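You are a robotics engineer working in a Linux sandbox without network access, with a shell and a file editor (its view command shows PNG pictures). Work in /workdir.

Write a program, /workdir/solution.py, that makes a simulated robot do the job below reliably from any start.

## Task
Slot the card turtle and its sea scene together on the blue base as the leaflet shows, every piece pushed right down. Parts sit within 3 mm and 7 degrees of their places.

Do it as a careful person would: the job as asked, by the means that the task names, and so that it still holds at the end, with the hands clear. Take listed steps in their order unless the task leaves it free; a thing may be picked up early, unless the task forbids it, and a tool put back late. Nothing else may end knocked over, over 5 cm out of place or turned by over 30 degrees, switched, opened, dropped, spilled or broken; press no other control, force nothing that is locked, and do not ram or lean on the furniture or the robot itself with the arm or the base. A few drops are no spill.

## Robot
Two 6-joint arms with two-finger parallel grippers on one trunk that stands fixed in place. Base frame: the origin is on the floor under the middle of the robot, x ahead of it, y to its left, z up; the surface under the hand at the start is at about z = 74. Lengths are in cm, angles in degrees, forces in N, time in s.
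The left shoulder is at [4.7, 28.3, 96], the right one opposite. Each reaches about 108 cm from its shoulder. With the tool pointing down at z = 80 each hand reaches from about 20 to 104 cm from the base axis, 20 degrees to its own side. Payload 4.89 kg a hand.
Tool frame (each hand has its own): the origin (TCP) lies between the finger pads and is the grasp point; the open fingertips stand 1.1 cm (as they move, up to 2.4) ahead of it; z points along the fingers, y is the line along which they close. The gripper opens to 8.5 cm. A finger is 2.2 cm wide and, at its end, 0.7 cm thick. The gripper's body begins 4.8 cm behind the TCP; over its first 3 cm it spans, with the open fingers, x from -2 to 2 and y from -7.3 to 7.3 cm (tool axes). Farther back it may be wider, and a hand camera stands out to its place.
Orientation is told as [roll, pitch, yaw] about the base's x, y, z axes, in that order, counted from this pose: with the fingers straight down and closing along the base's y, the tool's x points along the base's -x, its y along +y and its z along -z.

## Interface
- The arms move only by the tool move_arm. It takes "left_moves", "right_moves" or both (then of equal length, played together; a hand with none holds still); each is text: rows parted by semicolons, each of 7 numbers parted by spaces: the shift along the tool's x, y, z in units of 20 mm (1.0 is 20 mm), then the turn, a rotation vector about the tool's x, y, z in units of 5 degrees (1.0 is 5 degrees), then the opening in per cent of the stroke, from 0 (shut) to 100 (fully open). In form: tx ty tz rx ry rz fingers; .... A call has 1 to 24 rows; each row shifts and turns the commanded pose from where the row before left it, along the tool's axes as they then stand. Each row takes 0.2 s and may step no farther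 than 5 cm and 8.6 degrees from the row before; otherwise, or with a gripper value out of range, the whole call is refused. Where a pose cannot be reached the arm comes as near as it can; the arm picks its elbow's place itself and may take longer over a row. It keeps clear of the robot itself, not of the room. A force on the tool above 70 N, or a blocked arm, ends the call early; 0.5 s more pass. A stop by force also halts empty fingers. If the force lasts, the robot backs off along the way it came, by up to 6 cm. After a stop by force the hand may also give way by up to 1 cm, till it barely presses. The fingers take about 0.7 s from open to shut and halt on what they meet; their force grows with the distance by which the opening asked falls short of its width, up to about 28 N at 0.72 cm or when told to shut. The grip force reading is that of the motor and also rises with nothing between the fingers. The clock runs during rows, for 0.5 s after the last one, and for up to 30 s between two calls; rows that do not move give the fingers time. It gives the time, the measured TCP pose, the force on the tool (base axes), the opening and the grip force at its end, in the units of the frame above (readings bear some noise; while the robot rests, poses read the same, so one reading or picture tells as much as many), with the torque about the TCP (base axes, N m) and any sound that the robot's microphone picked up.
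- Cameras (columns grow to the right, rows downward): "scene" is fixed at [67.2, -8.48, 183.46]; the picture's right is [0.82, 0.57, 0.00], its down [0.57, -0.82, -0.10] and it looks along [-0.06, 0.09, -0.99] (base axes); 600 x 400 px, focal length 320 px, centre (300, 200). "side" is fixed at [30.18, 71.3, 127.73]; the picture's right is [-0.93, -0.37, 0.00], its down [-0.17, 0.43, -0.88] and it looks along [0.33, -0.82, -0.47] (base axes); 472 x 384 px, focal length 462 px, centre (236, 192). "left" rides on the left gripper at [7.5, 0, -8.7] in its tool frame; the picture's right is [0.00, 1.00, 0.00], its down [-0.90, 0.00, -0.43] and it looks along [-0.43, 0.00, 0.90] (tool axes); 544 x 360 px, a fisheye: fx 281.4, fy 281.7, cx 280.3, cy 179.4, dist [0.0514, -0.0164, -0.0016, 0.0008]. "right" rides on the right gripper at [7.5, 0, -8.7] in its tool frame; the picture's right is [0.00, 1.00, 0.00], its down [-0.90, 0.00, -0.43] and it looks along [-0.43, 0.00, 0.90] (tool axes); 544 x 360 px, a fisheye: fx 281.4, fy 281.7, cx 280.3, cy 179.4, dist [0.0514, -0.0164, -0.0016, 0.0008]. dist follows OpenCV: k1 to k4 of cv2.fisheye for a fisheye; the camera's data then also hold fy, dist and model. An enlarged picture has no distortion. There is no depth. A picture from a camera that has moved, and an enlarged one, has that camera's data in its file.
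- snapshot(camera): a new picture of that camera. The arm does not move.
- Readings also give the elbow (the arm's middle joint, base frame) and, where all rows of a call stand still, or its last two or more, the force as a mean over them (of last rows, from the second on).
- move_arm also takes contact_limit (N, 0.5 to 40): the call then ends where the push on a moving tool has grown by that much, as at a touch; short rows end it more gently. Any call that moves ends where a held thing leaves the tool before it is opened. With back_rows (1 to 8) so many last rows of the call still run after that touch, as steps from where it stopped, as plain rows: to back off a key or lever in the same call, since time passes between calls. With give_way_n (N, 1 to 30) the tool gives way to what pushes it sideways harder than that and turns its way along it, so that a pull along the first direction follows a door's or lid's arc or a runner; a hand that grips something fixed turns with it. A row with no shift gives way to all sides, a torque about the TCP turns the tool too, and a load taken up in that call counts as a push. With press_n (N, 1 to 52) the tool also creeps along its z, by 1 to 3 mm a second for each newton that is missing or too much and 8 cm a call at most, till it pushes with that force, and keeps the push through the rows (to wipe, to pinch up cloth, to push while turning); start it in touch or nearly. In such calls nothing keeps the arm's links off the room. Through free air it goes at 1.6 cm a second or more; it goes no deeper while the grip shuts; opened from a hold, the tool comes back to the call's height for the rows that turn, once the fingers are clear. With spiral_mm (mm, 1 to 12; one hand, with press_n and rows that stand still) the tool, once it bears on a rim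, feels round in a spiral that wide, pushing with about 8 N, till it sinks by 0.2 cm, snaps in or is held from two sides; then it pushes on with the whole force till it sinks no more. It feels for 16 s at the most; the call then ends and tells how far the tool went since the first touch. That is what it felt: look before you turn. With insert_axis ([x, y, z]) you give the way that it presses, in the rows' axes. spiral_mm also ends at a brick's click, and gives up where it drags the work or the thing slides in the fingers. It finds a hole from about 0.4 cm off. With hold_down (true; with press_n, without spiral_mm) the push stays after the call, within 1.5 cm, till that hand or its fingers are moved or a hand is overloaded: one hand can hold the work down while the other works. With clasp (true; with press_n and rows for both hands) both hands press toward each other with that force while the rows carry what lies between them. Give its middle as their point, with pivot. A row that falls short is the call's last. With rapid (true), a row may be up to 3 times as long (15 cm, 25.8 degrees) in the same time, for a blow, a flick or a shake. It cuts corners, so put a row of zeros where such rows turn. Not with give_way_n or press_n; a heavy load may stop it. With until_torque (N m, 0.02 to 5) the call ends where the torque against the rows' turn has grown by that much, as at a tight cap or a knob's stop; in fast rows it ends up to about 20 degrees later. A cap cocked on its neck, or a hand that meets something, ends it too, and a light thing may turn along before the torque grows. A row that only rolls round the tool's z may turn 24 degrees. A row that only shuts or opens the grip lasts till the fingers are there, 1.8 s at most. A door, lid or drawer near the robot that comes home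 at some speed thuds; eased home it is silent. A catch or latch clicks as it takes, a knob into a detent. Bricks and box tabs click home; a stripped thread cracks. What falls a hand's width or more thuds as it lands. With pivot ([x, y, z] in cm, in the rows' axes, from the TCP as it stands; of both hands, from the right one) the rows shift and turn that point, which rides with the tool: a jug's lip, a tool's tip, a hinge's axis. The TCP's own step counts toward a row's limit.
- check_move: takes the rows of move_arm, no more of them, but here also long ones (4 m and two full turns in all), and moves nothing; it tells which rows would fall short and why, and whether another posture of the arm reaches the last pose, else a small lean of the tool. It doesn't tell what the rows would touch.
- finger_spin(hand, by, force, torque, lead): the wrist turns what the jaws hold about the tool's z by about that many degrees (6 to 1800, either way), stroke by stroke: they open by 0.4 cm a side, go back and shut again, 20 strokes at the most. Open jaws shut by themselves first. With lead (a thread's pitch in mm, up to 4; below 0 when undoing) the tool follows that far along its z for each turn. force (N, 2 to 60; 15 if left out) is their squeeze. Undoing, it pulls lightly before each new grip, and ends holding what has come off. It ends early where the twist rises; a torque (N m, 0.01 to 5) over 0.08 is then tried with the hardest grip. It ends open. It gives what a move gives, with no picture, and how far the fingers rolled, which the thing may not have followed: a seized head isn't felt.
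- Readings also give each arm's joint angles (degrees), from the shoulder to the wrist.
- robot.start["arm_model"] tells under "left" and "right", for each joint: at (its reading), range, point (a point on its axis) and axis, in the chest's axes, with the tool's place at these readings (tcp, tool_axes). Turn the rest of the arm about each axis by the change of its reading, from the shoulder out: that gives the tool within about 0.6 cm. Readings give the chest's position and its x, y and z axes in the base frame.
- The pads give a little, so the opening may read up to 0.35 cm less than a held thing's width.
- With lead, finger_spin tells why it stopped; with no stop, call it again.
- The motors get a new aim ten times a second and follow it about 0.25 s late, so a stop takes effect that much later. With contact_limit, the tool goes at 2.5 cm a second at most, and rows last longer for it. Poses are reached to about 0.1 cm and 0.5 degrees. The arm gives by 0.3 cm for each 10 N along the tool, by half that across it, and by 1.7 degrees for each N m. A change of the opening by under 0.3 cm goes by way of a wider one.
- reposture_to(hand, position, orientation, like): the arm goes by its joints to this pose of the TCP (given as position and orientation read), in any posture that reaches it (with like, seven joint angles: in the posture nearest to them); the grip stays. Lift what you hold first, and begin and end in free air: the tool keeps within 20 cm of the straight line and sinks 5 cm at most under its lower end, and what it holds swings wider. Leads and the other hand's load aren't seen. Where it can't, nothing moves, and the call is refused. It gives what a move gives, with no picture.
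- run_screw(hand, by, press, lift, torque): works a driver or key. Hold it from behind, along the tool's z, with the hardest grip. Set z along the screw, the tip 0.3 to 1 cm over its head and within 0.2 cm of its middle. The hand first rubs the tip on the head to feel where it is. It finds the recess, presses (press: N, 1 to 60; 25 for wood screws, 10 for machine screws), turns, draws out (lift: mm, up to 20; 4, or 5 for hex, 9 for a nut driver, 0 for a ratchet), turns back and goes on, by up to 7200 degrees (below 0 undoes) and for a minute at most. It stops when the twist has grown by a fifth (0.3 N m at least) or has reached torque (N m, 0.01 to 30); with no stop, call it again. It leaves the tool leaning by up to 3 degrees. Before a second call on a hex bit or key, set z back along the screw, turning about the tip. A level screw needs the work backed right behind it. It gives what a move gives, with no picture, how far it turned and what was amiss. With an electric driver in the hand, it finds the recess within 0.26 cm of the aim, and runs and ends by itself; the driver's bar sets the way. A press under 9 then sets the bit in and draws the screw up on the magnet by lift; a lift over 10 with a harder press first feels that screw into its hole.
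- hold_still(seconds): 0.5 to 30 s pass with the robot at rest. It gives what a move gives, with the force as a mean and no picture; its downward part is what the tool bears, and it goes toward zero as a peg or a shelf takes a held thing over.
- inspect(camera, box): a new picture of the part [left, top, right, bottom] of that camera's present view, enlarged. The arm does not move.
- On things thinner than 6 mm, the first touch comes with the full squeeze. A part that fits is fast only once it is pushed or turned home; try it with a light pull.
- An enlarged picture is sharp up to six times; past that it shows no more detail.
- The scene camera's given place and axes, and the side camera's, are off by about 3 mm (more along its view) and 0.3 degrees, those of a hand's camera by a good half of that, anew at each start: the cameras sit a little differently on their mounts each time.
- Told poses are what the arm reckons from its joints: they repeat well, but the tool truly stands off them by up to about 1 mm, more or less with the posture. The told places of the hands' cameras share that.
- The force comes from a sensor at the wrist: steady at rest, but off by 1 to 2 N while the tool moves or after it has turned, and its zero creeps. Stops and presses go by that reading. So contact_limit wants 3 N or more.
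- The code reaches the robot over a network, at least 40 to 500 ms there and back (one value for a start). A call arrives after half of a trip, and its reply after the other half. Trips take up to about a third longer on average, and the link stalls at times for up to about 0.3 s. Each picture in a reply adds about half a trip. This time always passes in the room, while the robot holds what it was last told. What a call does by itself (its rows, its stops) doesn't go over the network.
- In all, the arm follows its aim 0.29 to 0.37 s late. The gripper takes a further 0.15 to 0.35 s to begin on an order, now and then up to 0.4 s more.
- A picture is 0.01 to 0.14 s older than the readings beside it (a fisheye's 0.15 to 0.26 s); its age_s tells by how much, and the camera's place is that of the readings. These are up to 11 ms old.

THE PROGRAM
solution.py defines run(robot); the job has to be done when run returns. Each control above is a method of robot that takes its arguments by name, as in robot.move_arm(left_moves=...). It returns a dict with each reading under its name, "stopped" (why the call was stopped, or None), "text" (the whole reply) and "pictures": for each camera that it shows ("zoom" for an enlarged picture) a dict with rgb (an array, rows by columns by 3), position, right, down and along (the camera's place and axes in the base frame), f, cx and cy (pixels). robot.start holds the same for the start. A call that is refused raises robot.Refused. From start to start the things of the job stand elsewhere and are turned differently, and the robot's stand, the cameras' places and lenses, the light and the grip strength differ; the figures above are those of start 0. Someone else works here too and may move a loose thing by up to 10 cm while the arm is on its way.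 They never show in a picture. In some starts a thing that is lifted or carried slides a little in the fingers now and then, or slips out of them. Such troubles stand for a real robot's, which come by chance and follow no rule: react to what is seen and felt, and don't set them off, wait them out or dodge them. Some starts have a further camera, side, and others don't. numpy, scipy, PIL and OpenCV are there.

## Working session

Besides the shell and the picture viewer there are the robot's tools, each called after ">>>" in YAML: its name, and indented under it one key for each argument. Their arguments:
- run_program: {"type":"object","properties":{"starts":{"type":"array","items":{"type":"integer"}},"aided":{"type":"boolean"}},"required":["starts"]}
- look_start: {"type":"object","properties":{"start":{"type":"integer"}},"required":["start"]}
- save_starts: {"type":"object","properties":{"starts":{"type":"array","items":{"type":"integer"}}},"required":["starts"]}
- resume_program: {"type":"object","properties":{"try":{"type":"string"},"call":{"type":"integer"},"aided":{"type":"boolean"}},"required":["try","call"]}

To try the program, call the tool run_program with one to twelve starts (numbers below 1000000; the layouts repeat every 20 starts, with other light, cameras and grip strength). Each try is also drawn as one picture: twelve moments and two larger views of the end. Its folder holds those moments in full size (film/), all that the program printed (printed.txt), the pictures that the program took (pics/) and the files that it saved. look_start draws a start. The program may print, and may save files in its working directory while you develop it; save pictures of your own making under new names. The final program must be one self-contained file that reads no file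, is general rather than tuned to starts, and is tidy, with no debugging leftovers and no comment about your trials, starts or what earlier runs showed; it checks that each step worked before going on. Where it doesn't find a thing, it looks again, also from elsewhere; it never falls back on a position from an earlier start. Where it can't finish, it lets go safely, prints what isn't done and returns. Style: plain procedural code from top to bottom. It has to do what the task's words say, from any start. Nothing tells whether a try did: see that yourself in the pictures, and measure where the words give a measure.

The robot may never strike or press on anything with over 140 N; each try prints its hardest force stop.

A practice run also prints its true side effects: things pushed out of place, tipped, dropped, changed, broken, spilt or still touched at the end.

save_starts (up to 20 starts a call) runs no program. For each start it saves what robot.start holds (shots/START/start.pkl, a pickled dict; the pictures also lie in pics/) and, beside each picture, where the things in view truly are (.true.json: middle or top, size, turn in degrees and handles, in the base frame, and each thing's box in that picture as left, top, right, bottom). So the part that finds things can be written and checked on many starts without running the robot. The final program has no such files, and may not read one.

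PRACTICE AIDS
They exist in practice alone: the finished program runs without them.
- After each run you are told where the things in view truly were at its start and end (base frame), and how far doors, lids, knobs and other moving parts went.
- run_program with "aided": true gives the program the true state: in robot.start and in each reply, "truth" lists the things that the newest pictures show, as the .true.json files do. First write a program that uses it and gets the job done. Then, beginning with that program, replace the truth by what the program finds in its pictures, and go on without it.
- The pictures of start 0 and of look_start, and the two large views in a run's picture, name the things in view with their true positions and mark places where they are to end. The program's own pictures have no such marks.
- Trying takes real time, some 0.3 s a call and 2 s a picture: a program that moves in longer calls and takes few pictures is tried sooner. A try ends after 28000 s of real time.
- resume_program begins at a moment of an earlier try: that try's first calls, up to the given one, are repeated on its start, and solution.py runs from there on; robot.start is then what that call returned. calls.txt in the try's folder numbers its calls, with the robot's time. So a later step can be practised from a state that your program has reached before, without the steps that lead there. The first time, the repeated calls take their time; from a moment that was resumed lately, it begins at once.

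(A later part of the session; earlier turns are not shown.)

```bash
cd /workdir && cat src/a* src/b* src/c*
```

```text
"""Builds the card turtle and its sea scene on the blue base.

Poses are 4 x 4 matrices. Unless said otherwise they are in the frame of the blue base: the origin
is the middle of its top, x runs from the turtle's head to its tail, y from the front edge to the
back and z up. Lengths are in cm, angles in degrees.
"""
from functools import cache
from itertools import permutations, product
from types import SimpleNamespace

import cv2
import numpy as np
from scipy import ndimage
from scipy.optimize import least_squares
from scipy.spatial import cKDTree
from scipy.spatial.transform import Rotation

HANDS = ("left", "right")
SIDE = {"left": -1, "right": 1}
OTHER = {"left": "right", "right": "left"}
STROKE = 8.5
SHUT, AJAR, READY, TAKING = 0.0, 1.0, 1.7, 2.2  # openings of the fingers


class Trouble(Exception):
    """A step did not go as it should."""


# ---------------------------------------------------------------- geometry

def pose(position=(0, 0, 0), axes=np.eye(3)):
    result = np.eye(4)
    result[:3, :3], result[:3, 3] = axes, position
    return result


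def shift(x, y, z):
    return pose((x, y, z))


def turn(axis, angle):
    return pose(axes=Rotation.from_euler(axis, angle, degrees=True).as_matrix())


def nudge(six):
    """The pose for a shift and a rotation vector, given as six numbers."""
    return pose(six[:3], Rotation.from_rotvec(six[3:], degrees=True).as_matrix())


def difference(a, b):
    """The six numbers that nudge pose a, along its own axes, to pose b."""
    step = inverse(a) @ b
    return np.r_[step[:3, 3], Rotation.from_matrix(step[:3, :3]).as_rotvec(degrees=True)]


def inverse(a):
    return np.linalg.inv(a)


def place(a, points):
    return np.asarray(points, float) @ a[:3, :3].T + a[:3, 3]


def pointing_down(yaw, lean=0):
    """Tool axes with the fingers down and the camera in front, then leant back and turned."""
    return turn("z", yaw - 90) @ turn("y", lean) @ turn("x", 180)


def plane_grid(xs, ys):
    return np.stack([*np.meshgrid(xs, ys), np.zeros((len(ys), len(xs)))], -1)


def box_around(low, high):
    return np.array([(x, y, z) for x in (low[0], high[0]) for y in (low[1], high[1]) for z in (low[2], high[2])])


# ---------------------------------------------------------------- the kit
# A piece has its own frame: x along the card, y up from the line on which it stands, z out of its face.

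WORK_HEIGHT = 76.0  # first guess of the base's top above the floor
BASE_SIZE = (27.0, 22.5)
TABLE, TABLE_EDGE = -2.3, -19.9  # the table's top in z, and its front edge in y
# What stands on the table, from low to high: the ranges of |x| and of |y| that it covers, and its top.
TRAY = [
    (0, 41.5, 0, 14.9, -1.5),  # the board under everything
    (9.5, 14.8, 7.4, 12.5, -0.3),  # the stops at the base's corners
    (0, 13.6, 0, 11.35, 0),  # the base
    (17.2, 40.8, 0, 13.45, 0),  # the racks
]
CARD = 0.3
TAB_DEPTH = 0.95
GROOVE_DEPTH = 1.0  # the arches have no tabs and stand in grooves of the racks
SLOT_CHAMFER = 0.13
UPRIGHT = turn("x", 90)
CELL = 0.04  # grid on which the shapes are drawn
CORNER = np.array([-10.0, -3.0])

# The leaflet's steps in their order; in each the pieces and their places on the base.
STEPS = [
    [("short rib", 0, 3), ("long rib", 0, 0), ("short rib", 0, -3)],
    [("large arch", 0, 0), ("medium arch", -2.7, 0), ("medium arch", 2.7, 0), ("small arch", -5.4, 0), ("small arch", 5.4, 0)],
    [("head", -10.1, 0), ("tail", 9.6, 0)],
    [("large flipper", -4.6, 7.3), ("small flipper", 5, 7.3), ("large flipper", -4.6, -7.3), ("small flipper", 5, -7.3)],
    [("sign", 0, 10.1), ("seaweed", -10.8, 10.1), ("seaweed", 10.8, 10.1)],
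    [("coral", 0.4, -10.1), ("starfish", -10.8, -10.1), ("fish", 10.6, -10.1)],
]
LEAFLET = [entry for step in STEPS for entry in step]

# The dark line printed just inside each figure's edge; of a symmetric figure, its right half.
FIGURES = {
    "head": [
        1.53, .11, 1.25, 1.96, .71, 3.64, 1.15, 4.43, 1.15, 4.82, 1, 5.2, .42, 5.71, -.14, 5.92, -.93, 5.96,
        -1.41, 5.87, -1.79, 5.71, -2.23, 5.38, -2.47, 5.01, -2.55, 4.66, -2.48, 4.26, -2.04, 3.7, -1.21, 3.26,
        -.65, 1.63, -.47, .57, -.58, .42, -1.31, .36, -1.33, .11],
    "tail": [1.04, .11, 1.04, .49, 1.41, 2.76, .25, 2, -1.16, 1.59, -1.17, .11],
    "large flipper": [
        1.41, .12, 1.45, .32, 1.39, .58, 1.48, 1.35, 1.64, 2.07, 1.91, 2.43, 2.68, 3.04, 2.75, 3.18, 1.96, 3.31,
        1.06, 3.3, -.08, 3.19, -1.07, 2.92, -1.69, 2.57, -2.05, 2.26, -2.35, 1.88, -2.51, 1.39, -2.43, .73,
        -2.21, .36, -1.84, .11],
    "small flipper": [
        1.03, .13, 1.16, 1.13, 1.74, 2.08, 1.72, 2.18, 1.42, 2.39, .93, 2.5, .08, 2.43, -.58, 2.19, -1.08, 1.8,
        -1.47, 1.2, -1.49, .75, -1.33, .31, -1.09, .11],
    "fish": [
        .52, 1.01, .57, 1.29, .67, 1.42, 1.19, 1.55, 1.81, 1.92, 2.01, 2.2, 2.07, 2.51, 1.91, 2.92, 1.44, 3.29,
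        .72, 3.51, .08, 3.51, -.67, 3.27, -.99, 3.05, -1.3, 2.71, -1.5, 2.76, -2.14, 3.14, -2.16, 1.84,
        -2.06, 1.82, -1.45, 2.22, -1.27, 2.23, -.59, 1.6, -.54, 1.02],
    "starfish": [1.21, .11, 1.33, .26, 1.08, 1.53, 2.02, 2.39, 2.04, 2.52, 1.88, 2.63, .68, 2.75, .12, 3.94, 0, 3.99],
    "coral": [
        1.14, .12, 1.14, .37, .89, .47, .79, .71, .89, .87, 1.34, 1.18, 1.64, 1.67, 1.89, 2.71, 1.8, 2.97,
        1.55, 3.06, 1.34, 2.94, 1.06, 1.87, .94, 1.66, .68, 1.46, .5, 1.52, .4, 1.68, .4, 3.59, .34, 3.78,
        .21, 3.89, 0, 3.97],
    "seaweed": [
        1.15, .12, 1.15, .36, .99, .54, .99, .73, 1.28, 1.14, 1.55, 2.19, 2.23, 3.31, 2.28, 3.73, 2.17, 4.59,
        2.08, 4.56, 1.09, 2.29, .86, 2.22, .63, 2.5, .57, 2.65, .61, 3.01, 1.02, 3.6, .65, 4.37, .69, 4.67,
        1.05, 5.19, 1.02, 5.35, .66, 5.85, .62, 6.24, .92, 6.83, .55, 7.41, .45, 7.73, .62, 8.31, .6, 8.51,
        .18, 9.26, 0, 9.4],
    "sign": [
        1.36, .12, 1.36, .44, .98, .46, .78, .66, .78, 7.36, .94, 7.52, 4.4, 7.52, 4.68, 7.58, 4.9, 7.73,
        5.04, 7.96, 5.08, 8.22, 5.08, 10.38, 5.04, 10.64, 4.9, 10.87, 4.68, 11.02, 4.4, 11.08, 0, 11.08],
}

# The shell's pieces are slices of one dome: half width, half depth, the slice's offset, and its slits.
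RIB_SLITS, ARCH_SLITS = (-5.4, -2.7, 0, 2.7, 5.4), (-3, 0, 3)
SLICES = {
    "long rib": (7.8, 5.8, 0, RIB_SLITS), "short rib": (7.8, 5.8, 3, RIB_SLITS),
    "large arch": (5.8, 7.8, 0, ARCH_SLITS), "medium arch": (5.8, 7.8, 2.7, ARCH_SLITS),
    "small arch": (5.8, 7.8, 5.4, ARCH_SLITS),
}

# Each kind's colour and the width of its tab.
PIECES = {
    "long rib": ("teal", 4.4), "short rib": ("green", 3.6),
    "large arch": ("yellow", 0), "medium arch": ("orange", 0), "small arch": ("brown", 0),
    "head": ("lime", 2.2), "tail": ("lime", 1.6), "large flipper": ("lime", 2.4), "small flipper": ("lime", 1.6),
    "sign": ("white", 2.2), "seaweed": ("teal", 1.8),
    "starfish": ("red", 1.8), "coral": ("pink", 1.8), "fish": ("purple", 1.8),
}
SLOTS = [(x, y, PIECES[name][1] + 0.06) for name, x, y in LEAFLET if PIECES[name][1]]


def ground(points, inset=0.0):
    """The height of the tray or the table under the points; the inset draws the edges of its steps back."""
    x, y = np.abs(points[..., 0]), np.abs(points[..., 1])
    height = np.full(x.shape, TABLE, np.float32)
    for x_from, x_to, y_from, y_to, top in TRAY:
        height[(x >= x_from + inset * (x_from > 0)) & (x < x_to - inset) & (y >= y_from) & (y < y_to - inset)] = top
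    return height


def draw(mask, points, value=1, margin=0):
    corners = [np.int32(np.round((np.asarray(points) - CORNER) / CELL * 16))]
    cv2.fillPoly(mask, corners, value, shift=4)
    if margin:
        cv2.polylines(mask, corners, True, value, round(2 * margin / CELL) - 1, shift=4)


def rectangle(left, right, bottom, top):
    return [(left, bottom), (right, bottom), (right, top), (left, top)]


def draw_slice(mask, name):
    """Draws a piece of the shell, and returns the hexagons printed on it."""
    width, depth, offset, slits = SLICES[name]
    scale = np.sqrt(1 - (offset / depth) ** 2)
    angles = np.linspace(0, np.pi, 60)
    dome = np.c_[width * scale * np.cos(angles), 1.8 + 5 * scale * np.sin(angles)]
    draw(mask, [(width * scale, 0), *dome, (-width * scale, 0)])
    for x in slits:
        half = np.interp(x, *dome[::-1].T) / 2
        draw(mask, rectangle(x - 0.17, x + 0.17, *((half, 8) if "rib" in name else (-1, half))), 0)
    borders = np.array([-width * scale, *slits, width * scale])
    hexagon = 0.8 * np.array([(np.sin(a), np.cos(a)) for a in np.radians(np.arange(0, 361, 60))])
    columns = [(a + b) / 2 for a, b in zip(borders, borders[1:]) if b - a > 2]
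    return [hexagon + (x, y) for x in columns for y in (1.3, 3.2, 5.1) if y + 0.8 < np.interp(x, *dome[::-1].T)]


def draw_figure(mask, name):
    """Draws one of the figures, and returns the line printed on it."""
    line = np.reshape(FIGURES[name], (-1, 2))
    if line[-1, 0] == 0:
        line = np.r_[line, line[-2::-1] * (-1, 1)]
    draw(mask, line, margin=0.12)
    return [line if name == "fish" else np.r_[line, line[:1]]]


def along_line(line, spacing):
    length = np.r_[0, np.cumsum(np.linalg.norm(np.diff(line, axis=0), axis=1))]
    marks = np.arange(spacing / 2, length[-1], spacing)
    return np.c_[np.interp(marks, length, line[:, 0]), np.interp(marks, length, line[:, 1]), 0 * marks]


def signed_distance(mask):
    """For each cell, how far it is outside the drawn shape."""
    return np.float32(ndimage.distance_transform_edt(mask == 0) - ndimage.distance_transform_edt(mask)) * CELL


def contour(mask):
    found = max(cv2.findContours(np.uint8(mask), cv2.RETR_EXTERNAL, cv2.CHAIN_APPROX_NONE)[0], key=len)
    corners = cv2.approxPolyDP(found, 1.0, True)[:, 0] * CELL + CORNER
    return np.pad(np.r_[corners, corners[:1]], ((0, 0), (0, 1)))


def dots(mask, spacing):
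    """Evenly spread points of a drawn shape."""
    cells = np.int32(plane_grid(*(np.arange(0, size - 1, spacing / CELL) for size in mask.shape[::-1])).reshape(-1, 3))
    return cells[mask[cells[:, 1], cells[:, 0]] > 0] * CELL + (*CORNER, 0)


def sign_paints():
    """The sign is as white as the table, so it is known by its red writing and its wood-coloured post."""
    words = [plane_grid(np.linspace(-half, half, 15), (y - 0.12, y + 0.12)).reshape(-1, 3) for half, y in ((1.5, 8.55), (1, 10))]
    around = along_line(np.array([(-2.2, 7.7), (2.2, 7.7), (2.2, 9), (1.5, 11), (-1.5, 11), (-2.2, 9), (-2.2, 7.7)]), 0.35)
    post, margins = (plane_grid(xs, np.arange(1, 7.1, 0.4)).reshape(-1, 3) for xs in ((-0.45, 0, 0.45), (-0.84, 0.84)))
    return [SimpleNamespace(colours=("red", "pink"), inside=np.concatenate(words), ring=around, gaps=0.7),
            SimpleNamespace(colours=("wood", "tan", "brown", "orange"), inside=post, ring=margins, gaps=0)]


def make_kind(name):
    """The shape of one kind of piece, and the points by which it is recognised."""
    colour, tab = PIECES[name]
    painted = np.zeros((425, 501), np.uint8)
    lines = draw_slice(painted, name) if name in SLICES else draw_figure(painted, name)
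    mask = painted.copy()
    if name == "fish":
        draw(mask, rectangle(-1.28, 1.28, 0, 0.55))
        draw(mask, rectangle(-0.64, 0.64, 0, 1))
    if tab:
        draw(mask, rectangle(-tab / 2, tab / 2, -TAB_DEPTH, 0))
    for hexagon in lines if name in SLICES else []:
        draw(painted, hexagon, 0)
    if tab and name != "fish":
        draw(painted, rectangle(-tab / 2, tab / 2, -TAB_DEPTH, 0.3))
    distance, core, outline = signed_distance(mask), signed_distance(painted) < -0.15, contour(mask)
    paint = SimpleNamespace(colours=(colour,), inside=dots(core, CELL * np.sqrt(core.sum() / 110)),
                            ring=along_line(contour(distance < 0.3), 0.35), gaps=0)
    return SimpleNamespace(
        name=name, tab=tab, colour=colour, paints=sign_paints() if name == "sign" else [paint],
        lines=np.concatenate([along_line(line, 0.27 if name in SLICES else 0.15) for line in lines]),
        outline=outline, area=dots(mask, 0.2), cloud=np.r_[along_line(outline, 0.3), dots(distance < -0.4, 0.8)],
        middle=(outline.min(0) + outline.max(0)) / 2, symmetric=name in SLICES or FIGURES[name][-2] == 0)


KINDS = {name: make_kind(name) for name in PIECES}


# ---------------------------------------------------------------- moving the arms

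ELBOW_ROOM = 56.0  # how far a joint may stand out to either side of the base's first place; beyond that is the wall
NEAREST = 27.0  # how near a hand may come to the robot's own trunk


def told_pose(reading, hand):
    """The measured tool pose in the robot's frame."""
    axes = Rotation.from_euler("xyz", reading[hand + "_orientation"], degrees=True).as_matrix()
    return pose(reading[hand + "_position"], axes @ np.diag([-1.0, 1.0, -1.0]))


def tool(job, hand):
    return inverse(job.base[hand]) @ told_pose(job.reading, hand)


def aim(job, hand):
    """The pose that the arm was last told to take."""
    return inverse(job.base[hand]) @ job.aim[hand]


def measure_arm(start, hand):
    model = start["arm_model"][hand]
    root, _, _, elbow, wrist, bend, roll = np.array(model["point"])
    across = np.array(model["axis"][1])
    links = [np.linalg.norm(np.cross(link, across)) for link in (elbow - root, wrist - elbow)]
    centre = bend + np.array(model["axis"][5]) * ((roll - bend) @ model["axis"][5])
    return SimpleNamespace(root=root + start["chest position"], length=sum(links), offset=abs((roll - root) @ across),
                           wrist=np.linalg.norm(centre - bend), hand=np.linalg.norm(model["tcp"] - centre))


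def posture(job, hand, goal):
    """For a tool pose: the arm's reach to spare, the sine of the wrist's bend, its roll, and how far the arm stands out."""
    arm, goal = job.arm[hand], job.base[hand] @ goal
    centre = place(goal, (0, 0, -arm.hand)) - arm.root
    bearing = np.arctan2(centre[1], centre[0]) - SIDE[hand] * np.arcsin(min(1, arm.offset / np.hypot(*centre[:2])))
    across = np.array([-np.sin(bearing), np.cos(bearing), 0])
    axis = np.cross(goal[:3, 2], across)
    bend = np.linalg.norm(axis)
    forearm_end = centre - arm.wrist * axis / bend
    forearm_end -= across * (forearm_end @ across)
    joints = place(inverse(job.base[hand] @ job.room), arm.root + np.array([centre, forearm_end]))
    return SimpleNamespace(spare=arm.length - np.linalg.norm(forearm_end), bend=bend, out=np.abs(joints[:, 0]).max(),
                           roll=np.degrees(np.arctan2(axis @ goal[:3, 1], -axis @ goal[:3, 0])))


def in_reach(job, hand, *goals):
    postures = (posture(job, hand, goal) for goal in goals)
    return all((job.base[hand] @ goal)[0, 3] > NEAREST for goal in goals) and all(
        0.3 < arm.spare < 65 and arm.bend > 0.4 and abs(arm.roll) < 165 and arm.out < ELBOW_ROOM for arm in postures)


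def sweep(job, hand, start, end, step):
    """Evenly spaced poses after the start up to the end, turning the way that the wrist can roll."""
    twist = posture(job, hand, end).roll - posture(job, hand, start).roll
    swing = difference(start, end @ turn("z", -twist))
    angle = np.linalg.norm(swing[3:] + (0, 0, twist)) + 0.1 * abs(twist)
    count = int(max(1, np.ceil(np.linalg.norm(swing[:3]) / step), np.ceil(angle / 8)))
    return [start @ nudge(swing * i / count) @ turn("z", twist * i / count) for i in range(1, count + 1)]


def drive(job, hand, goals, opening=None, step=4.5, rest=0, **options):
    """Moves one hand through the goals, and returns why it stopped early, if it did."""
    if opening is not None:
        job.opening[hand] = min(opening, STROKE)
    path = [aim(job, hand)]
    for goal in goals:
        path += sweep(job, hand, path[-1], goal, step)
    path += path[-1:] * rest
    steps = [difference(a, b) / [2, 2, 2, 5, 5, 5] for a, b in zip(path, path[1:])]
    rows = [" ".join("%.4f" % value for value in (*row, 100 * job.opening[hand] / STROKE)) for row in steps]
    for first in range(0, len(rows), 24):
        job.reading = job.robot.move_arm(**{hand + "_moves": ";".join(rows[first:first + 24])}, **options)
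        if job.reading["stopped"]:
            break
    # Rows are relative, so keep the reckoned aim tied to the readings without copying their play.
    error = difference(path[-1], tool(job, hand))
    plain = not job.reading["stopped"] and "press_n" not in options and np.linalg.norm(error[:3]) < 0.2
    job.aim[hand] = job.base[hand] @ path[-1] @ nudge(error * (0.3 if plain else 1.0))
    return job.reading["stopped"]


def move(job, hand, *goals, **options):
    """A move through free air."""
    stopped = drive(job, hand, goals, **options)
    if stopped:
        raise Trouble("the %s hand %s" % (hand, stopped))
    if goals and np.linalg.norm(goals[-1][:3, 3] - tool(job, hand)[:3, 3]) > 1.5:
        raise Trouble("the %s hand did not get there" % hand)


# ---------------------------------------------------------------- cameras

def camera_pose(picture):
    axes = Rotation.from_matrix(np.column_stack([picture["right"], picture["down"], picture["along"]]))
    return pose(picture["position"], axes.as_matrix())


def project(view, points):
    """Pixel places of points; the middle of the top left pixel is (0, 0)."""
    lens, points = view.lens, np.asarray(points)
    to_camera = inverse(view.pose).astype(np.result_type(points, np.float32))
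    x, y, z = np.moveaxis(points @ to_camera[:3, :3].T + to_camera[:3, 3], -1, 0)
    scale = 1 / np.maximum(z, 1e-3)
    if lens.get("model") == "fisheye":
        radius = np.hypot(x, y) + 1e-9
        angle = np.arctan2(radius, z)
        scale = angle * np.polyval([*lens["dist"][::-1], 1], angle ** 2) / radius
    return np.stack([lens["cx"] + lens["f"] * x * scale, lens["cy"] + lens.get("fy", lens["f"]) * y * scale], -1) - 0.5


def sample(image, pixels, outside=0):
    """The image's values at the given pixel places, which may have any shape."""
    flat = np.asarray(pixels, np.float32).reshape(-1, 2)
    padded = np.pad(flat, ((0, -len(flat) % 1024), (0, 0))).reshape(-1, 1024, 2)
    values = cv2.remap(image, padded, None, cv2.INTER_LINEAR, borderValue=(outside,) * 4)
    return values.reshape(-1, *image.shape[2:])[:len(flat)].reshape(*np.shape(pixels)[:-1], *image.shape[2:])


def viewpoint(job, hand, target, distance, yaw, lean, above=10):
    """The tool pose that shows the target at that distance, so many degrees above the picture's middle."""
    axes = pointing_down(yaw, lean)
    spot = place(job.mount[hand] @ turn("x", above), (0, 0, distance))
    return shift(*(np.asarray(target) - place(axes, spot))) @ axes


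def photograph(job, hand, points):
    """An enlarged picture of the points from where the hand is."""
    lens = job.robot.start["pictures"][hand]
    size = np.array(lens["rgb"].shape[1::-1])
    pixels = project(SimpleNamespace(pose=tool(job, hand) @ job.mount[hand], lens=lens), points)
    low, high = pixels.min(0), pixels.max(0)
    half = np.clip((high - low).max() / 2, 45, size.min() / 2)
    middle = np.clip((low + high) / 2, half, size - half)
    box = [int(value) for value in (*(middle - half), *(middle + half))]
    picture = job.robot.inspect(camera=hand, box=box)["pictures"]["zoom"]
    told = camera_pose(picture)
    return SimpleNamespace(rgb=picture["rgb"], lens=picture, told=told,
                           pose=inverse(job.base[hand]) @ told @ job.mount_error[hand])
```

```bash
cd /workdir && cat src/d* src/e* src/f*
```

```text
# ---------------------------------------------------------------- finding the base

# Views as distance, yaw towards the hand's own side, lean, and angle above the middle of the picture.
CALIBRATION_VIEWS = [
    (34, 0, -10, 10), (34, 90, -10, 10), (36, 60, 20, 10), (34, 0, 20, 10), (34, -70, -10, 10), (36, 35, 15, -12),
    (38, 30, 0, 10), (32, -30, 0, 10), (30, 120, 0, 10),
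]


def blue_in(rgb):
    hue, saturation, value = np.moveaxis(cv2.cvtColor(cv2.GaussianBlur(rgb, (0, 0), 1), cv2.COLOR_RGB2HSV), -1, 0)
    return (hue > 88) & (hue < 118) & (saturation > 55) & (value > 45)


def base_among(blue, grid, leeway):
    """The pose of the patch that is as large as the base, in a map of what is blue on a level grid; None if there is none."""
    labels, count = ndimage.label(ndimage.binary_fill_holes(blue))
    for label in range(1, count + 1):
        points = np.float32(grid[labels == label][:, :2])
        centre, size, angle = cv2.minAreaRect(points)
        if size[0] < size[1]:
            size, angle = size[::-1], angle + 90
        if np.allclose(size, BASE_SIZE, rtol=leeway) and cv2.contourArea(cv2.convexHull(points)) > 0.9 * size[0] * size[1]:
            return shift(*centre, grid[0, 0, 2]) @ turn("z", angle)
    return None


def base_in(picture):
    """The rough pose of the base in the robot's frame, if the picture shows all of it."""
    grid = plane_grid(np.arange(20, 120, 0.2), np.arange(-70, 70, 0.2)) + (0, 0, WORK_HEIGHT)
    view = SimpleNamespace(pose=camera_pose(picture), lens=picture)
    found = base_among(blue_in(sample(picture["rgb"], project(view, grid))), grid, 0.15)
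    return found if found is None or found[0, 1] > 0 else found @ turn("z", 180)


def find_base(job):
    """Clears the view and finds the base, from above or else with the hands' cameras."""
    for hand in HANDS:
        move(job, hand, shift(38 * SIDE[hand], 38, 106) @ pointing_down(0), opening=SHUT)
    found = base_in(job.robot.snapshot(camera="scene")["pictures"]["scene"])
    for hand, ahead in [(hand, ahead) for ahead in (45, 65) for hand in HANDS]:
        if found is None:
            rest = aim(job, hand)
            move(job, hand, shift(8 * SIDE[hand], ahead, 116) @ pointing_down(0))
            found = base_in(job.robot.snapshot(camera=hand)["pictures"][hand])
            move(job, hand, rest)
    if found is None:
        raise Trouble("the blue base is not to be seen")
    job.base = dict.fromkeys(HANDS, found)


def slots_in(view):
    """Pairs each slot of the base that the view shows with its pixel place."""
    xs, ys = np.arange(-16, 16, 0.05), np.arange(-14, 14, 0.05)
    grid = plane_grid(xs, ys) - (0, 0, SLOT_CHAMFER)
    flat = sample(view.rgb, project(view, grid))
    labels, count = ndimage.label(ndimage.binary_fill_holes(blue_in(flat)))
    if not count:
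        return []
    board = labels == 1 + np.argmax(np.bincount(labels.ravel())[1:])
    blue = np.ascontiguousarray(flat[..., 2])
    shade = blue / np.maximum(cv2.medianBlur(blue, 41), 1.0)
    labels, count = ndimage.label((shade < 0.6) & board)
    pairs = []
    for label in range(1, count + 1):
        weights = np.clip((0.75 - shade) / 0.3, 0, 1) * ndimage.binary_dilation(labels == label, iterations=2)
        middle = np.tensordot(weights, grid, 2) / weights.sum()
        length = np.sqrt(12 * (weights * (grid[..., 0] - middle[0]) ** 2).sum() / weights.sum())
        x, y, slot_length = min(SLOTS, key=lambda slot: np.hypot(*(middle[:2] - slot[:2])))
        if np.hypot(middle[0] - x, middle[1] - y) < 1.4 and abs(length - slot_length) < 0.4:
            pairs.append(((x, y, -SLOT_CHAMFER), project(view, middle)))
    return pairs


def adjust(job, hand, sightings):
    """Fits the camera's place on the hand and the base's pose to the slots seen so far."""
    start = job.base[hand]

    def misses(values):
        base, mount, play = start @ nudge(values[:6]), nudge(values[6:12]), values[12:].reshape(-1, 6)
        result = []
        for (view, pairs), loose in zip(sightings, play):
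            moved = SimpleNamespace(pose=inverse(base) @ view.told @ mount @ nudge(loose), lens=view.lens)
            result.append((project(moved, [pair[0] for pair in pairs]) - [pair[1] for pair in pairs]).ravel() / 0.3)
        tilt = np.degrees(base[:2, 2]) / 0.04
        return np.concatenate([*result, tilt, values[6:12] / np.repeat([0.12, 0.2], 3), play.ravel() / 0.04])

    fit = least_squares(misses, np.zeros(12 + 6 * len(sightings)), loss="soft_l1")
    job.base[hand], job.mount_error[hand] = start @ nudge(fit.x[:6]), nudge(fit.x[6:12])
    return np.median(np.abs(fit.fun))


def calibrate(job, hand):
    """Learns where this arm finds the base, how its camera sits and how it renders colours, from the empty base."""
    sightings, miss = [], np.inf
    for distance, yaw, lean, above in CALIBRATION_VIEWS:
        goal = viewpoint(job, hand, (0, 0, 0), distance, SIDE[hand] * yaw, lean, above)
        if len(sightings) == 6 or not in_reach(job, hand, goal):
            continue
        move(job, hand, goal, opening=STROKE, rest=2)
        view = photograph(job, hand, box_around((-13, -11.5, 0), (13, 11.5, 0)))
        pairs = slots_in(view)
        if len(pairs) >= 9:
            sightings.append((view, pairs))
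            miss = adjust(job, hand, sightings)
    if len(sightings) < 3 or miss > 2.5:
        raise Trouble("the %s hand's camera cannot make out the slots of the base" % hand)
    board = plane_grid(range(-10, 11), range(-9, 10)).reshape(-1, 3)
    job.balance[hand] = BASE_BLUE / np.median(np.concatenate([sample(view.rgb, project(view, board)) for view, _ in sightings]), 0)


# ---------------------------------------------------------------- recognising the pieces

BASE_BLUE = (92, 152, 198)  # every picture is balanced so that the base has this colour
# Hues as (log red/green, log blue/yellow). Paler prints on a piece count as no colour in particular.
HUES = [
    ("teal", -0.82, 0.37), ("green", -0.57, -0.33), ("lime", -0.29, -0.54), ("lime", -0.31, -0.38),
    ("yellow", 0.1, -1.05), ("orange", 0.45, -0.97), ("orange", 0.28, -0.7), ("brown", 0.34, -0.45), ("red", 0.87, -0.5),
    ("pink", 0.4, -0.04), ("purple", 0.29, 0.4), ("white", -0.02, 0), ("wood", 0.11, -0.3), ("wood", 0.17, -0.42),
    ("blue", -0.47, 0.48), ("blue", -0.6, 0.58), ("pale", -0.55, 0.22), ("pale", -0.43, -0.5), ("pale", 0.04, -0.6),
    ("pale", -0.7, 0.8), ("tan", 0.22, -0.5),
]
ALIKE = [{"green", "lime"}, {"yellow", "orange", "brown"}, {"red", "pink"}]  # the light between the pieces may mix these up
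SURE = 0.45  # the least quality of a fit that counts as the piece
PLAIN = 0.18  # the score of a fit that ends the search for a lost piece
FAR = 200.0
COLOURS = ["dark"] + [hue[0] for hue in HUES]


def analyse(view, balance):
    """Adds to the view the colour of each pixel and a map of its thin dark lines."""
    level = np.log(cv2.GaussianBlur(np.float32(view.rgb), (0, 0), 0.9) * np.float32(balance) + 8)
    a, b = level[..., 0] - level[..., 1], level[..., 2] - level[..., :2].mean(-1)
    view.colour = 1 + np.argmin([(a - x) ** 2 + 0.5 * (b - y) ** 2 for _, x, y in HUES], 0)
    view.colour[(level.max(-1) < 3.7) | (has_colour(view, "white") & (level.mean(-1) < 4.75))] = 0
    # The light from the base makes the brown card look like wood, but there is no wood in front of the base.
    on_base = covered_by(view, along_line(np.array(rectangle(-13, 13, -11, 11) + [(-13, -11)]), 2))
    view.colour[on_base & has_colour(view, "wood")] = COLOURS.index("brown")
    grey = np.log(cv2.GaussianBlur(np.float32(view.rgb).max(-1), (0, 0), 0.7) + 8)
    darker = cv2.morphologyEx(grey, cv2.MORPH_BLACKHAT, cv2.getStructuringElement(cv2.MORPH_ELLIPSE, (7, 7)))
    view.lines = np.maximum(darker - 0.03, 0)


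def likeness(kind, other):
    """How far the other kind's paint may pass for this kind's, from 0 to 1."""
    colours, others_colours = set(kind.paints[0].colours), set(other.paints[0].colours)
    return 1.0 if colours & others_colours else 0.65 * any(group & colours and group & others_colours for group in ALIKE)


def has_colour(view, *names):
    return np.isin(COLOURS, names)[view.colour]


def covered_by(view, *outlines):
    """The pixels inside the outlines, with a little to spare."""
    mask = np.zeros(view.rgb.shape[:2], np.uint8)
    for outline in outlines:
        corners = [np.int32(np.clip(project(view, outline), -9000, 9000))]
        cv2.fillPoly(mask, corners, 1)
        cv2.polylines(mask, corners, True, 1, 7)
    return mask > 0


def distances(view, piece):
    """For each pixel how far ahead of the camera the piece is; far away where it is not."""
    local, lens, result = inverse(view.pose) @ piece.pose, view.lens, np.full(view.rgb.shape[:2], FAR, np.float32)
    rows, columns = np.nonzero(covered_by(view, *(place(piece.pose, piece.kind.outline + (0, 0, z)) for z in (-CARD / 2, CARD / 2))))
    rays = np.c_[columns - lens["cx"], rows - lens["cy"], np.full(len(rows), lens["f"])] / lens["f"]
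    depths = place(local, piece.kind.outline)[:, 2].clip(1)
    result[rows, columns] = 1 / np.clip(rays @ local[:3, 2] / (local[:3, 3] @ local[:3, 2]), 1 / depths.max(), 1 / depths.min())
    return result


def evidence(view, kind, others):
    """Maps, from blurred to sharp, of what speaks for the piece at each pixel of the view.

    The layers are: how far one can see there, past the fingers and the other known pieces; its printed
    lines; and each of its paints (+1) against the background (-1).
    """
    sight = np.float32(FAR * ~ndimage.binary_opening(has_colour(view, "dark"), iterations=3))
    near = cv2.dilate(np.uint8(has_colour(view, kind.colour)), np.ones((9, 9))) > 0
    lines = near * np.minimum(view.lines / max(0.08, np.percentile(view.lines[near], 97) if near.any() else 0), 1.2)
    background, doubt = has_colour(view, "wood", "blue", "white"), np.zeros_like(sight)
    for piece in others:
        ahead, alike = distances(view, piece), likeness(kind, piece.kind)
        sight, doubt = np.minimum(sight, ahead), np.maximum(doubt, alike * (ahead < FAR))
        if alike < 1:
            background |= (ahead < FAR) & has_colour(view, piece.kind.colour)
    layers = [lines / (1 + doubt)]
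    for paint in kind.paints:
        brush = np.ones((1 + 2 * int(paint.gaps * view.lens["f"] / 60),) * 2)
        own = cv2.morphologyEx(np.uint8(has_colour(view, *paint.colours)), cv2.MORPH_CLOSE, brush) > 0
        layers.append(np.where(own, 1 - doubt, -1.0 * background))
    maps = [np.dstack([sight, cv2.GaussianBlur(np.float32(np.dstack([layers[0] * gain, *layers[1:]])), (0, 0), blur)])
            for blur, gain in ((4, 2), (2, 1.5), (0.8, 1))]
    return SimpleNamespace(pose=view.pose, lens=view.lens, maps=maps)


def match(views, sharpness, kind, poses, stride=1):
    """For each of the poses: a score for how well the piece agrees with the views, and how much of it shows."""
    groups = [kind.lines, *(paint.inside for paint in kind.paints), *(paint.ring for paint in kind.paints)]
    groups, poses = [points[::stride] for points in groups], np.float32(poses)
    where = np.float32(np.concatenate(groups)) @ poses[:, :3, :3].transpose(0, 2, 1) + poses[:, None, :3, 3]
    sunk = ground(where) - where[..., 2]
    score, visible = np.zeros((2, len(poses)))
    for view in views:
        to_camera = np.float32(view.pose[:3, 3]) - where
        direction = to_camera.mean(1)
        facing = (direction * poses[:, :3, 2]).sum(1) / np.linalg.norm(direction, axis=1)
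        face = np.float32(np.sign(facing) * CARD / 2)[:, None, None] * poses[:, None, :3, 2]
        values = sample(view.maps[sharpness], project(view, where + face))
        shown = (sunk < 0.05) & (values[..., 0] > -to_camera @ np.float32(view.pose[:3, 2]) - 0.4)
        lines, *parts = np.split(values * shown[..., None], np.cumsum([len(points) for points in groups[:-1]]), 1)
        count = len(kind.paints)
        colour = sum(parts[i][..., 2 + i].mean(1) - parts[count + i][..., 2 + i].clip(0).mean(1) for i in range(count))
        score += np.abs(facing) * (colour / count + 1.5 * lines[..., 1].mean(1))
        visible += np.abs(facing) * shown.mean(1)
    # Only what stands in a slot reaches into the tray.
    too_deep = (sunk.max(1) - 0.6 - poses[:, 2, 1].clip(0) ** 4).clip(0)
    return score / len(views) - 0.2 * too_deep, visible / len(views)


def nudges(sixes):
    result = np.tile(np.eye(4), (len(sixes), 1, 1))
    result[:, :3, 3] = sixes[:, :3]
    result[:, :3, :3] = Rotation.from_rotvec(sixes[:, 3:], degrees=True).as_matrix()
    return result


def fit(views, kind, guess, spread, pivot=(0, 0, 0), rounds=(4, 4, 6), count=160):
    """The pose near the guess that agrees best with the views, with its score and the score for what shows of it.

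    The spread tells how far off the guess may be along and about the piece's own axes at the pivot.
    """
    random = np.random.default_rng(0)
    before, after = guess @ shift(*pivot), shift(*-np.asarray(pivot, float))
    mean, scatter = np.zeros(6), np.eye(6)
    for sharpness in np.repeat([0, 1, 2], rounds):
        tries = np.r_[[mean], random.multivariate_normal(mean, scatter, count)]
        scores = match(views, sharpness, kind, before @ nudges(tries * spread) @ after)[0]
        best = tries[np.argsort(0.001 * (tries ** 2).sum(1) - scores)[:count // 8]]
        scatter = 0.25 * scatter + 0.75 * (best - mean).T @ (best - mean) / len(best)
        mean = best.mean(0)
    result = before @ nudge(mean * spread) @ after
    (score,), (visible,) = match(views, 2, kind, result[None])
    return SimpleNamespace(kind=kind, pose=result, score=score, quality=score / max(visible, 0.15))


def best_fits(views, kind, poses, spread, count):
    """Fits from the most promising of many poses, the best first."""
    for stride, keep in ((6, 2000), (1, 300)):
        scores = np.concatenate([match(views, 0, kind, part, stride)[0] for part in np.array_split(poses, 12)])
        poses = poses[np.argsort(-scores)[:keep]]
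    fits, corners = [], box_around(kind.outline.min(0), kind.outline.max(0))
    while len(fits) < count and len(poses):
        fits.append(fit(views, kind, poses[0], spread, kind.middle))
        for tried in (poses[0], fits[-1].pose):
            poses = poses[np.abs((poses - tried)[:, :3] @ np.c_[corners, np.ones(8)].T).max((1, 2)) > 1.5]
    return sorted(fits, key=lambda found: -found.score)


def coloured_spots(views, low, high, count, random):
    """Random points between the corners low and high at which the views agree on the piece's colour."""
    spots = np.float32(random.uniform(low, high, (400000, 3)))
    spots = spots[spots[:, 2] > ground(spots)]
    votes = np.mean([sample(view.maps[1], project(view, spots))[:, 2].clip(0) for view in views], 0, dtype=float) ** 5 + 1e-12
    return spots[random.choice(len(spots), count, p=votes / votes.sum())]


def poses_at(spots, kind, poses, random):
    """The poses, each shifted so that some coloured point of the piece lies at its spot."""
    marks = random.choice(kind.paints[0].inside, len(spots))
    poses[:, :3, 3] = spots - np.einsum("nij,nj->ni", poses[:, :3, :3], marks)
    return poses


def find_standing(views, kind, low, high):
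    """Fits of a piece that stands in a slot of a rack, facing either way."""
    random = np.random.default_rng(0)
    poses = random.choice([UPRIGHT, turn("z", 180) @ UPRIGHT][:2 - kind.symmetric], 12000)
    poses = poses_at(coloured_spots(views, low, high, len(poses), random), kind, poses, random)
    poses[:, 2, 3] = 0 if kind.tab else -GROOVE_DEPTH
    return best_fits(views, kind, poses, (0.3, 0, 0.3, 0.7, 0.7, 0), 3)


def find_fallen(views, kind, low, high, count=8):
    """The best fit of a piece that may stand, lean or lie in any way."""
    random = np.random.default_rng(0)
    poses = np.tile(np.eye(4), (90000, 1, 1))
    poses[:, :3, :3] = Rotation.random(len(poses), random).as_matrix()
    flat = np.c_[random.choice([0, 180], 15000), random.uniform(0, 360, 15000)]
    poses[:15000, :3, :3] = Rotation.from_euler("xz", flat, degrees=True).as_matrix()
    poses[15000:18000] = random.choice([turn("z", angle) @ UPRIGHT for angle in (0, 90, 180, 270)], 3000)
    poses = poses_at(coloured_spots(views, low, high, len(poses), random), kind, poses, random)
    found = best_fits(views, kind, poses, (0.4, 0.4, 0.4, 8, 8, 8), count)[0]
    return fit(views, kind, found.pose, (0.15, 0.15, 0.15, 3, 3, 3), kind.middle, rounds=(0, 3, 9))


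def find_in_racks(racks, wanted, known):
    """The wanted pieces that stand in the racks, each given by its views and corners; the clearest is taken first."""
    wanted, found, best = list(wanted), [], {}
    while wanted:
        for name, side in sorted(set(product(wanted, racks)) - set(best)):
            views, low, high = racks[side]
            best[name, side] = find_standing([evidence(view, KINDS[name], known + found) for view in views], KINDS[name], low, high)
        spots = [piece.pose[:3, 3] for piece in known + found]
        fits = [(one, side) for name, side in product(wanted, racks) for one in best[name, side]
                if one.quality > SURE and all(np.linalg.norm(one.pose[:3, 3] - spot) > 4 for spot in spots)]
        if not fits:
            break
        clearest, its_side = max(fits, key=lambda entry: entry[0].score)
        found.append(clearest)
        wanted.remove(clearest.kind.name)
        best = {(name, side): fits for (name, side), fits in best.items() if side != its_side or not likeness(KINDS[name], clearest.kind)}
    return found


# ---------------------------------------------------------------- keeping clear

MARGIN = 1.0  # kept free around a travelling hand
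DEPTHS = (3.4, 2.9, 2.4, 1.9, 1.4)  # how far the fingers may reach over a card
LANES = np.arange(-8.7, 15, 1.45)  # lines along which a piece may be carried past the others
# The leaflet leans back on its stand behind the tray.
LEAFLET_STAND = place(shift(0, 21, TABLE) @ turn("x", 58), plane_grid(np.arange(-24, 25, 2), np.arange(0, 31, 2))).reshape(-1, 3)


def fingertip(opening):
    """How far the fingertips stand ahead of the TCP; the fingers swing forward as they shut."""
    return np.sqrt(5.75 ** 2 - (opening / 2 - 0.55) ** 2) - 3.33


def hand_boxes(opening):
    """Boxes that hold the hand: in the tool's axes the range of x, the range of |y| and the front in z."""
    half, tip = opening / 2, fingertip(opening)
    fingers = [(-1.1, 1.1, half, half + 0.7, tip), (-1.1, 1.1, half, half + 1.3, tip - 0.7), (-1.4, 1.4, -9, half + 1.7, tip - 3.8)]
    links = [(-width, width, -9, np.interp(back + 1, (4.8, 9.2), (3.05 + 1.07 * half, 6.3 + 0.3 * half)), tip - back)
             for back, width in ((4.4, 1.4), (5.3, 1.4), (6.2, 2), (7.2, 2), (8.2, 2))]
    camera, wrist = (-5.5, 10, -9, 3.8, -8.4), (-6, 6, -9, 6, -19)
    return np.array([*fingers, *links, camera, wrist])


def hand_points(opening):
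    """Points spread over the hand, in the tool's axes."""
    return np.array([(x, side * y, z) for left, right, inner, outer, front in hand_boxes(opening) for side in (-1, 1)
                     for x in np.linspace(left, right, 3) for y in (max(inner, outer / 3), outer)
                     for z in np.linspace(front, front - right - 2, 4)])


def gap(goal, boxes, points):
    """The least room between the points and the boxes at a tool pose; the boxes reach back without end."""
    x, y, z = place(inverse(goal), points).T[:, :, None]
    left, right, inner, outer, front = boxes.T
    return np.maximum.reduce([left - x, x - right, inner - np.abs(y), np.abs(y) - outer, z - front]).min(initial=9) - CARD / 2


def gap_to_ground(goal, boxes):
    corners = boxes[:, [(x, y, 4) for x in (0, 1) for y in (2, 3)]].reshape(-1, 3).clip((-99, 0, -99))
    corners = place(goal, np.r_[corners, corners * (1, -1, 1)])
    return (corners[:, 2] - ground(corners, -0.2)).min()


def is_clear(goal, boxes, points):
    return gap_to_ground(goal, boxes) > MARGIN and gap(goal, boxes, points) > MARGIN


def others(job, piece=None):
    """The pieces, but for this one, that stand or lie in known places."""
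    return [other for other in job.pieces if other is not piece and other.pose is not None]


def obstacles(job, hand=None, but=None):
    """Points of all that is in the way of a hand: the leaflet, the pieces and the other hand."""
    clouds = [place(piece.pose, piece.kind.cloud) for piece in others(job, but)]
    if hand:
        clouds.append(place(tool(job, OTHER[hand]), hand_points(job.opening[OTHER[hand]])))
    return np.concatenate([place(job.room, LEAFLET_STAND), *clouds])


def travel(job, hand, goal, opening=None, load=None):
    """Takes a hand, and the piece that it holds, up, along the lowest clear way and down to the goal."""
    start, points = aim(job, hand), obstacles(job, hand)
    boxes = np.r_[hand_boxes(job.opening[hand]), hand_boxes(job.opening[hand] if opening is None else opening)]
    lanes, care = [None], {}
    if load:
        x, y, z = place(inverse(load.grip.pose), load.kind.outline).T
        # The piece may slide until it leaves the fingers, and must catch on nothing even then.
        slide = np.clip(fingertip(CARD) - z.min(), 0.7, DEPTHS[0]) - 0.7
        boxes = np.r_[hand_boxes(job.opening[hand]), [(x.min(), x.max(), -9, np.abs(y).max(), z.max() + slide)]]
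        lanes += sorted(LANES, key=lambda y: abs(y - start[1, 3]) + abs(y - goal[1, 3]) + 0.1 * abs(y - goal[1, 3]))
        # One that was not drawn straight from its slot may swing round in them, so it goes by feel.
        care = {} if load.standing else dict(contact_limit=10)
    for level in np.arange(min(start[2, 3], goal[2, 3]), 40):
        first, last = (shift(0, 0, max(0, level - end[2, 3])) @ end for end in (start, goal))
        if not (is_clear(first, boxes, points) and is_clear(last, boxes, points)):
            continue
        for lane in lanes:
            bends = [] if lane is None else [shift(0, lane - end[1, 3], level - end[2, 3]) @ end for end in (first, last)]
            way = [first, *bends, last]
            if in_reach(job, hand, *way[1:]) and all(
                    is_clear(step, boxes, points) for a, b in zip(way, way[1:]) for step in sweep(job, hand, a, b, 2)):
                for corner in way:
                    if np.abs(aim(job, hand) - corner).max() > 0.2:
                        move(job, hand, corner, opening=None if corner is first else opening, **care)
                if load:
                    # It may hang lower than it was taken, so it comes down by feel.
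                    if drive(job, hand, [goal], step=0.5, rest=2, contact_limit=5):
                        drive(job, hand, [shift(0, 0, 1) @ aim(job, hand)], rest=2)
                else:
                    move(job, hand, goal, opening=opening, rest=2)
                return
    raise Trouble("the %s hand has no clear way" % hand)


def backed_off(job, hand, goal, opening):
    """The nearest pose behind the goal, along the tool's axis, from which the hand is free to travel."""
    boxes, points = hand_boxes(opening), obstacles(job)
    for back in np.arange(2, 14, 0.5):
        behind = goal @ shift(0, 0, -back)
        if all(is_clear(shift(0, 0, rise) @ behind, boxes, points) for rise in (0, 2, 5)):
            break
    return behind


def park(job, hand):
    goal = job.room @ shift(37 * SIDE[hand], -14, 25) @ pointing_down(0)
    if np.abs(aim(job, hand) - goal).max() > 0.5:
        travel(job, hand, goal)
```

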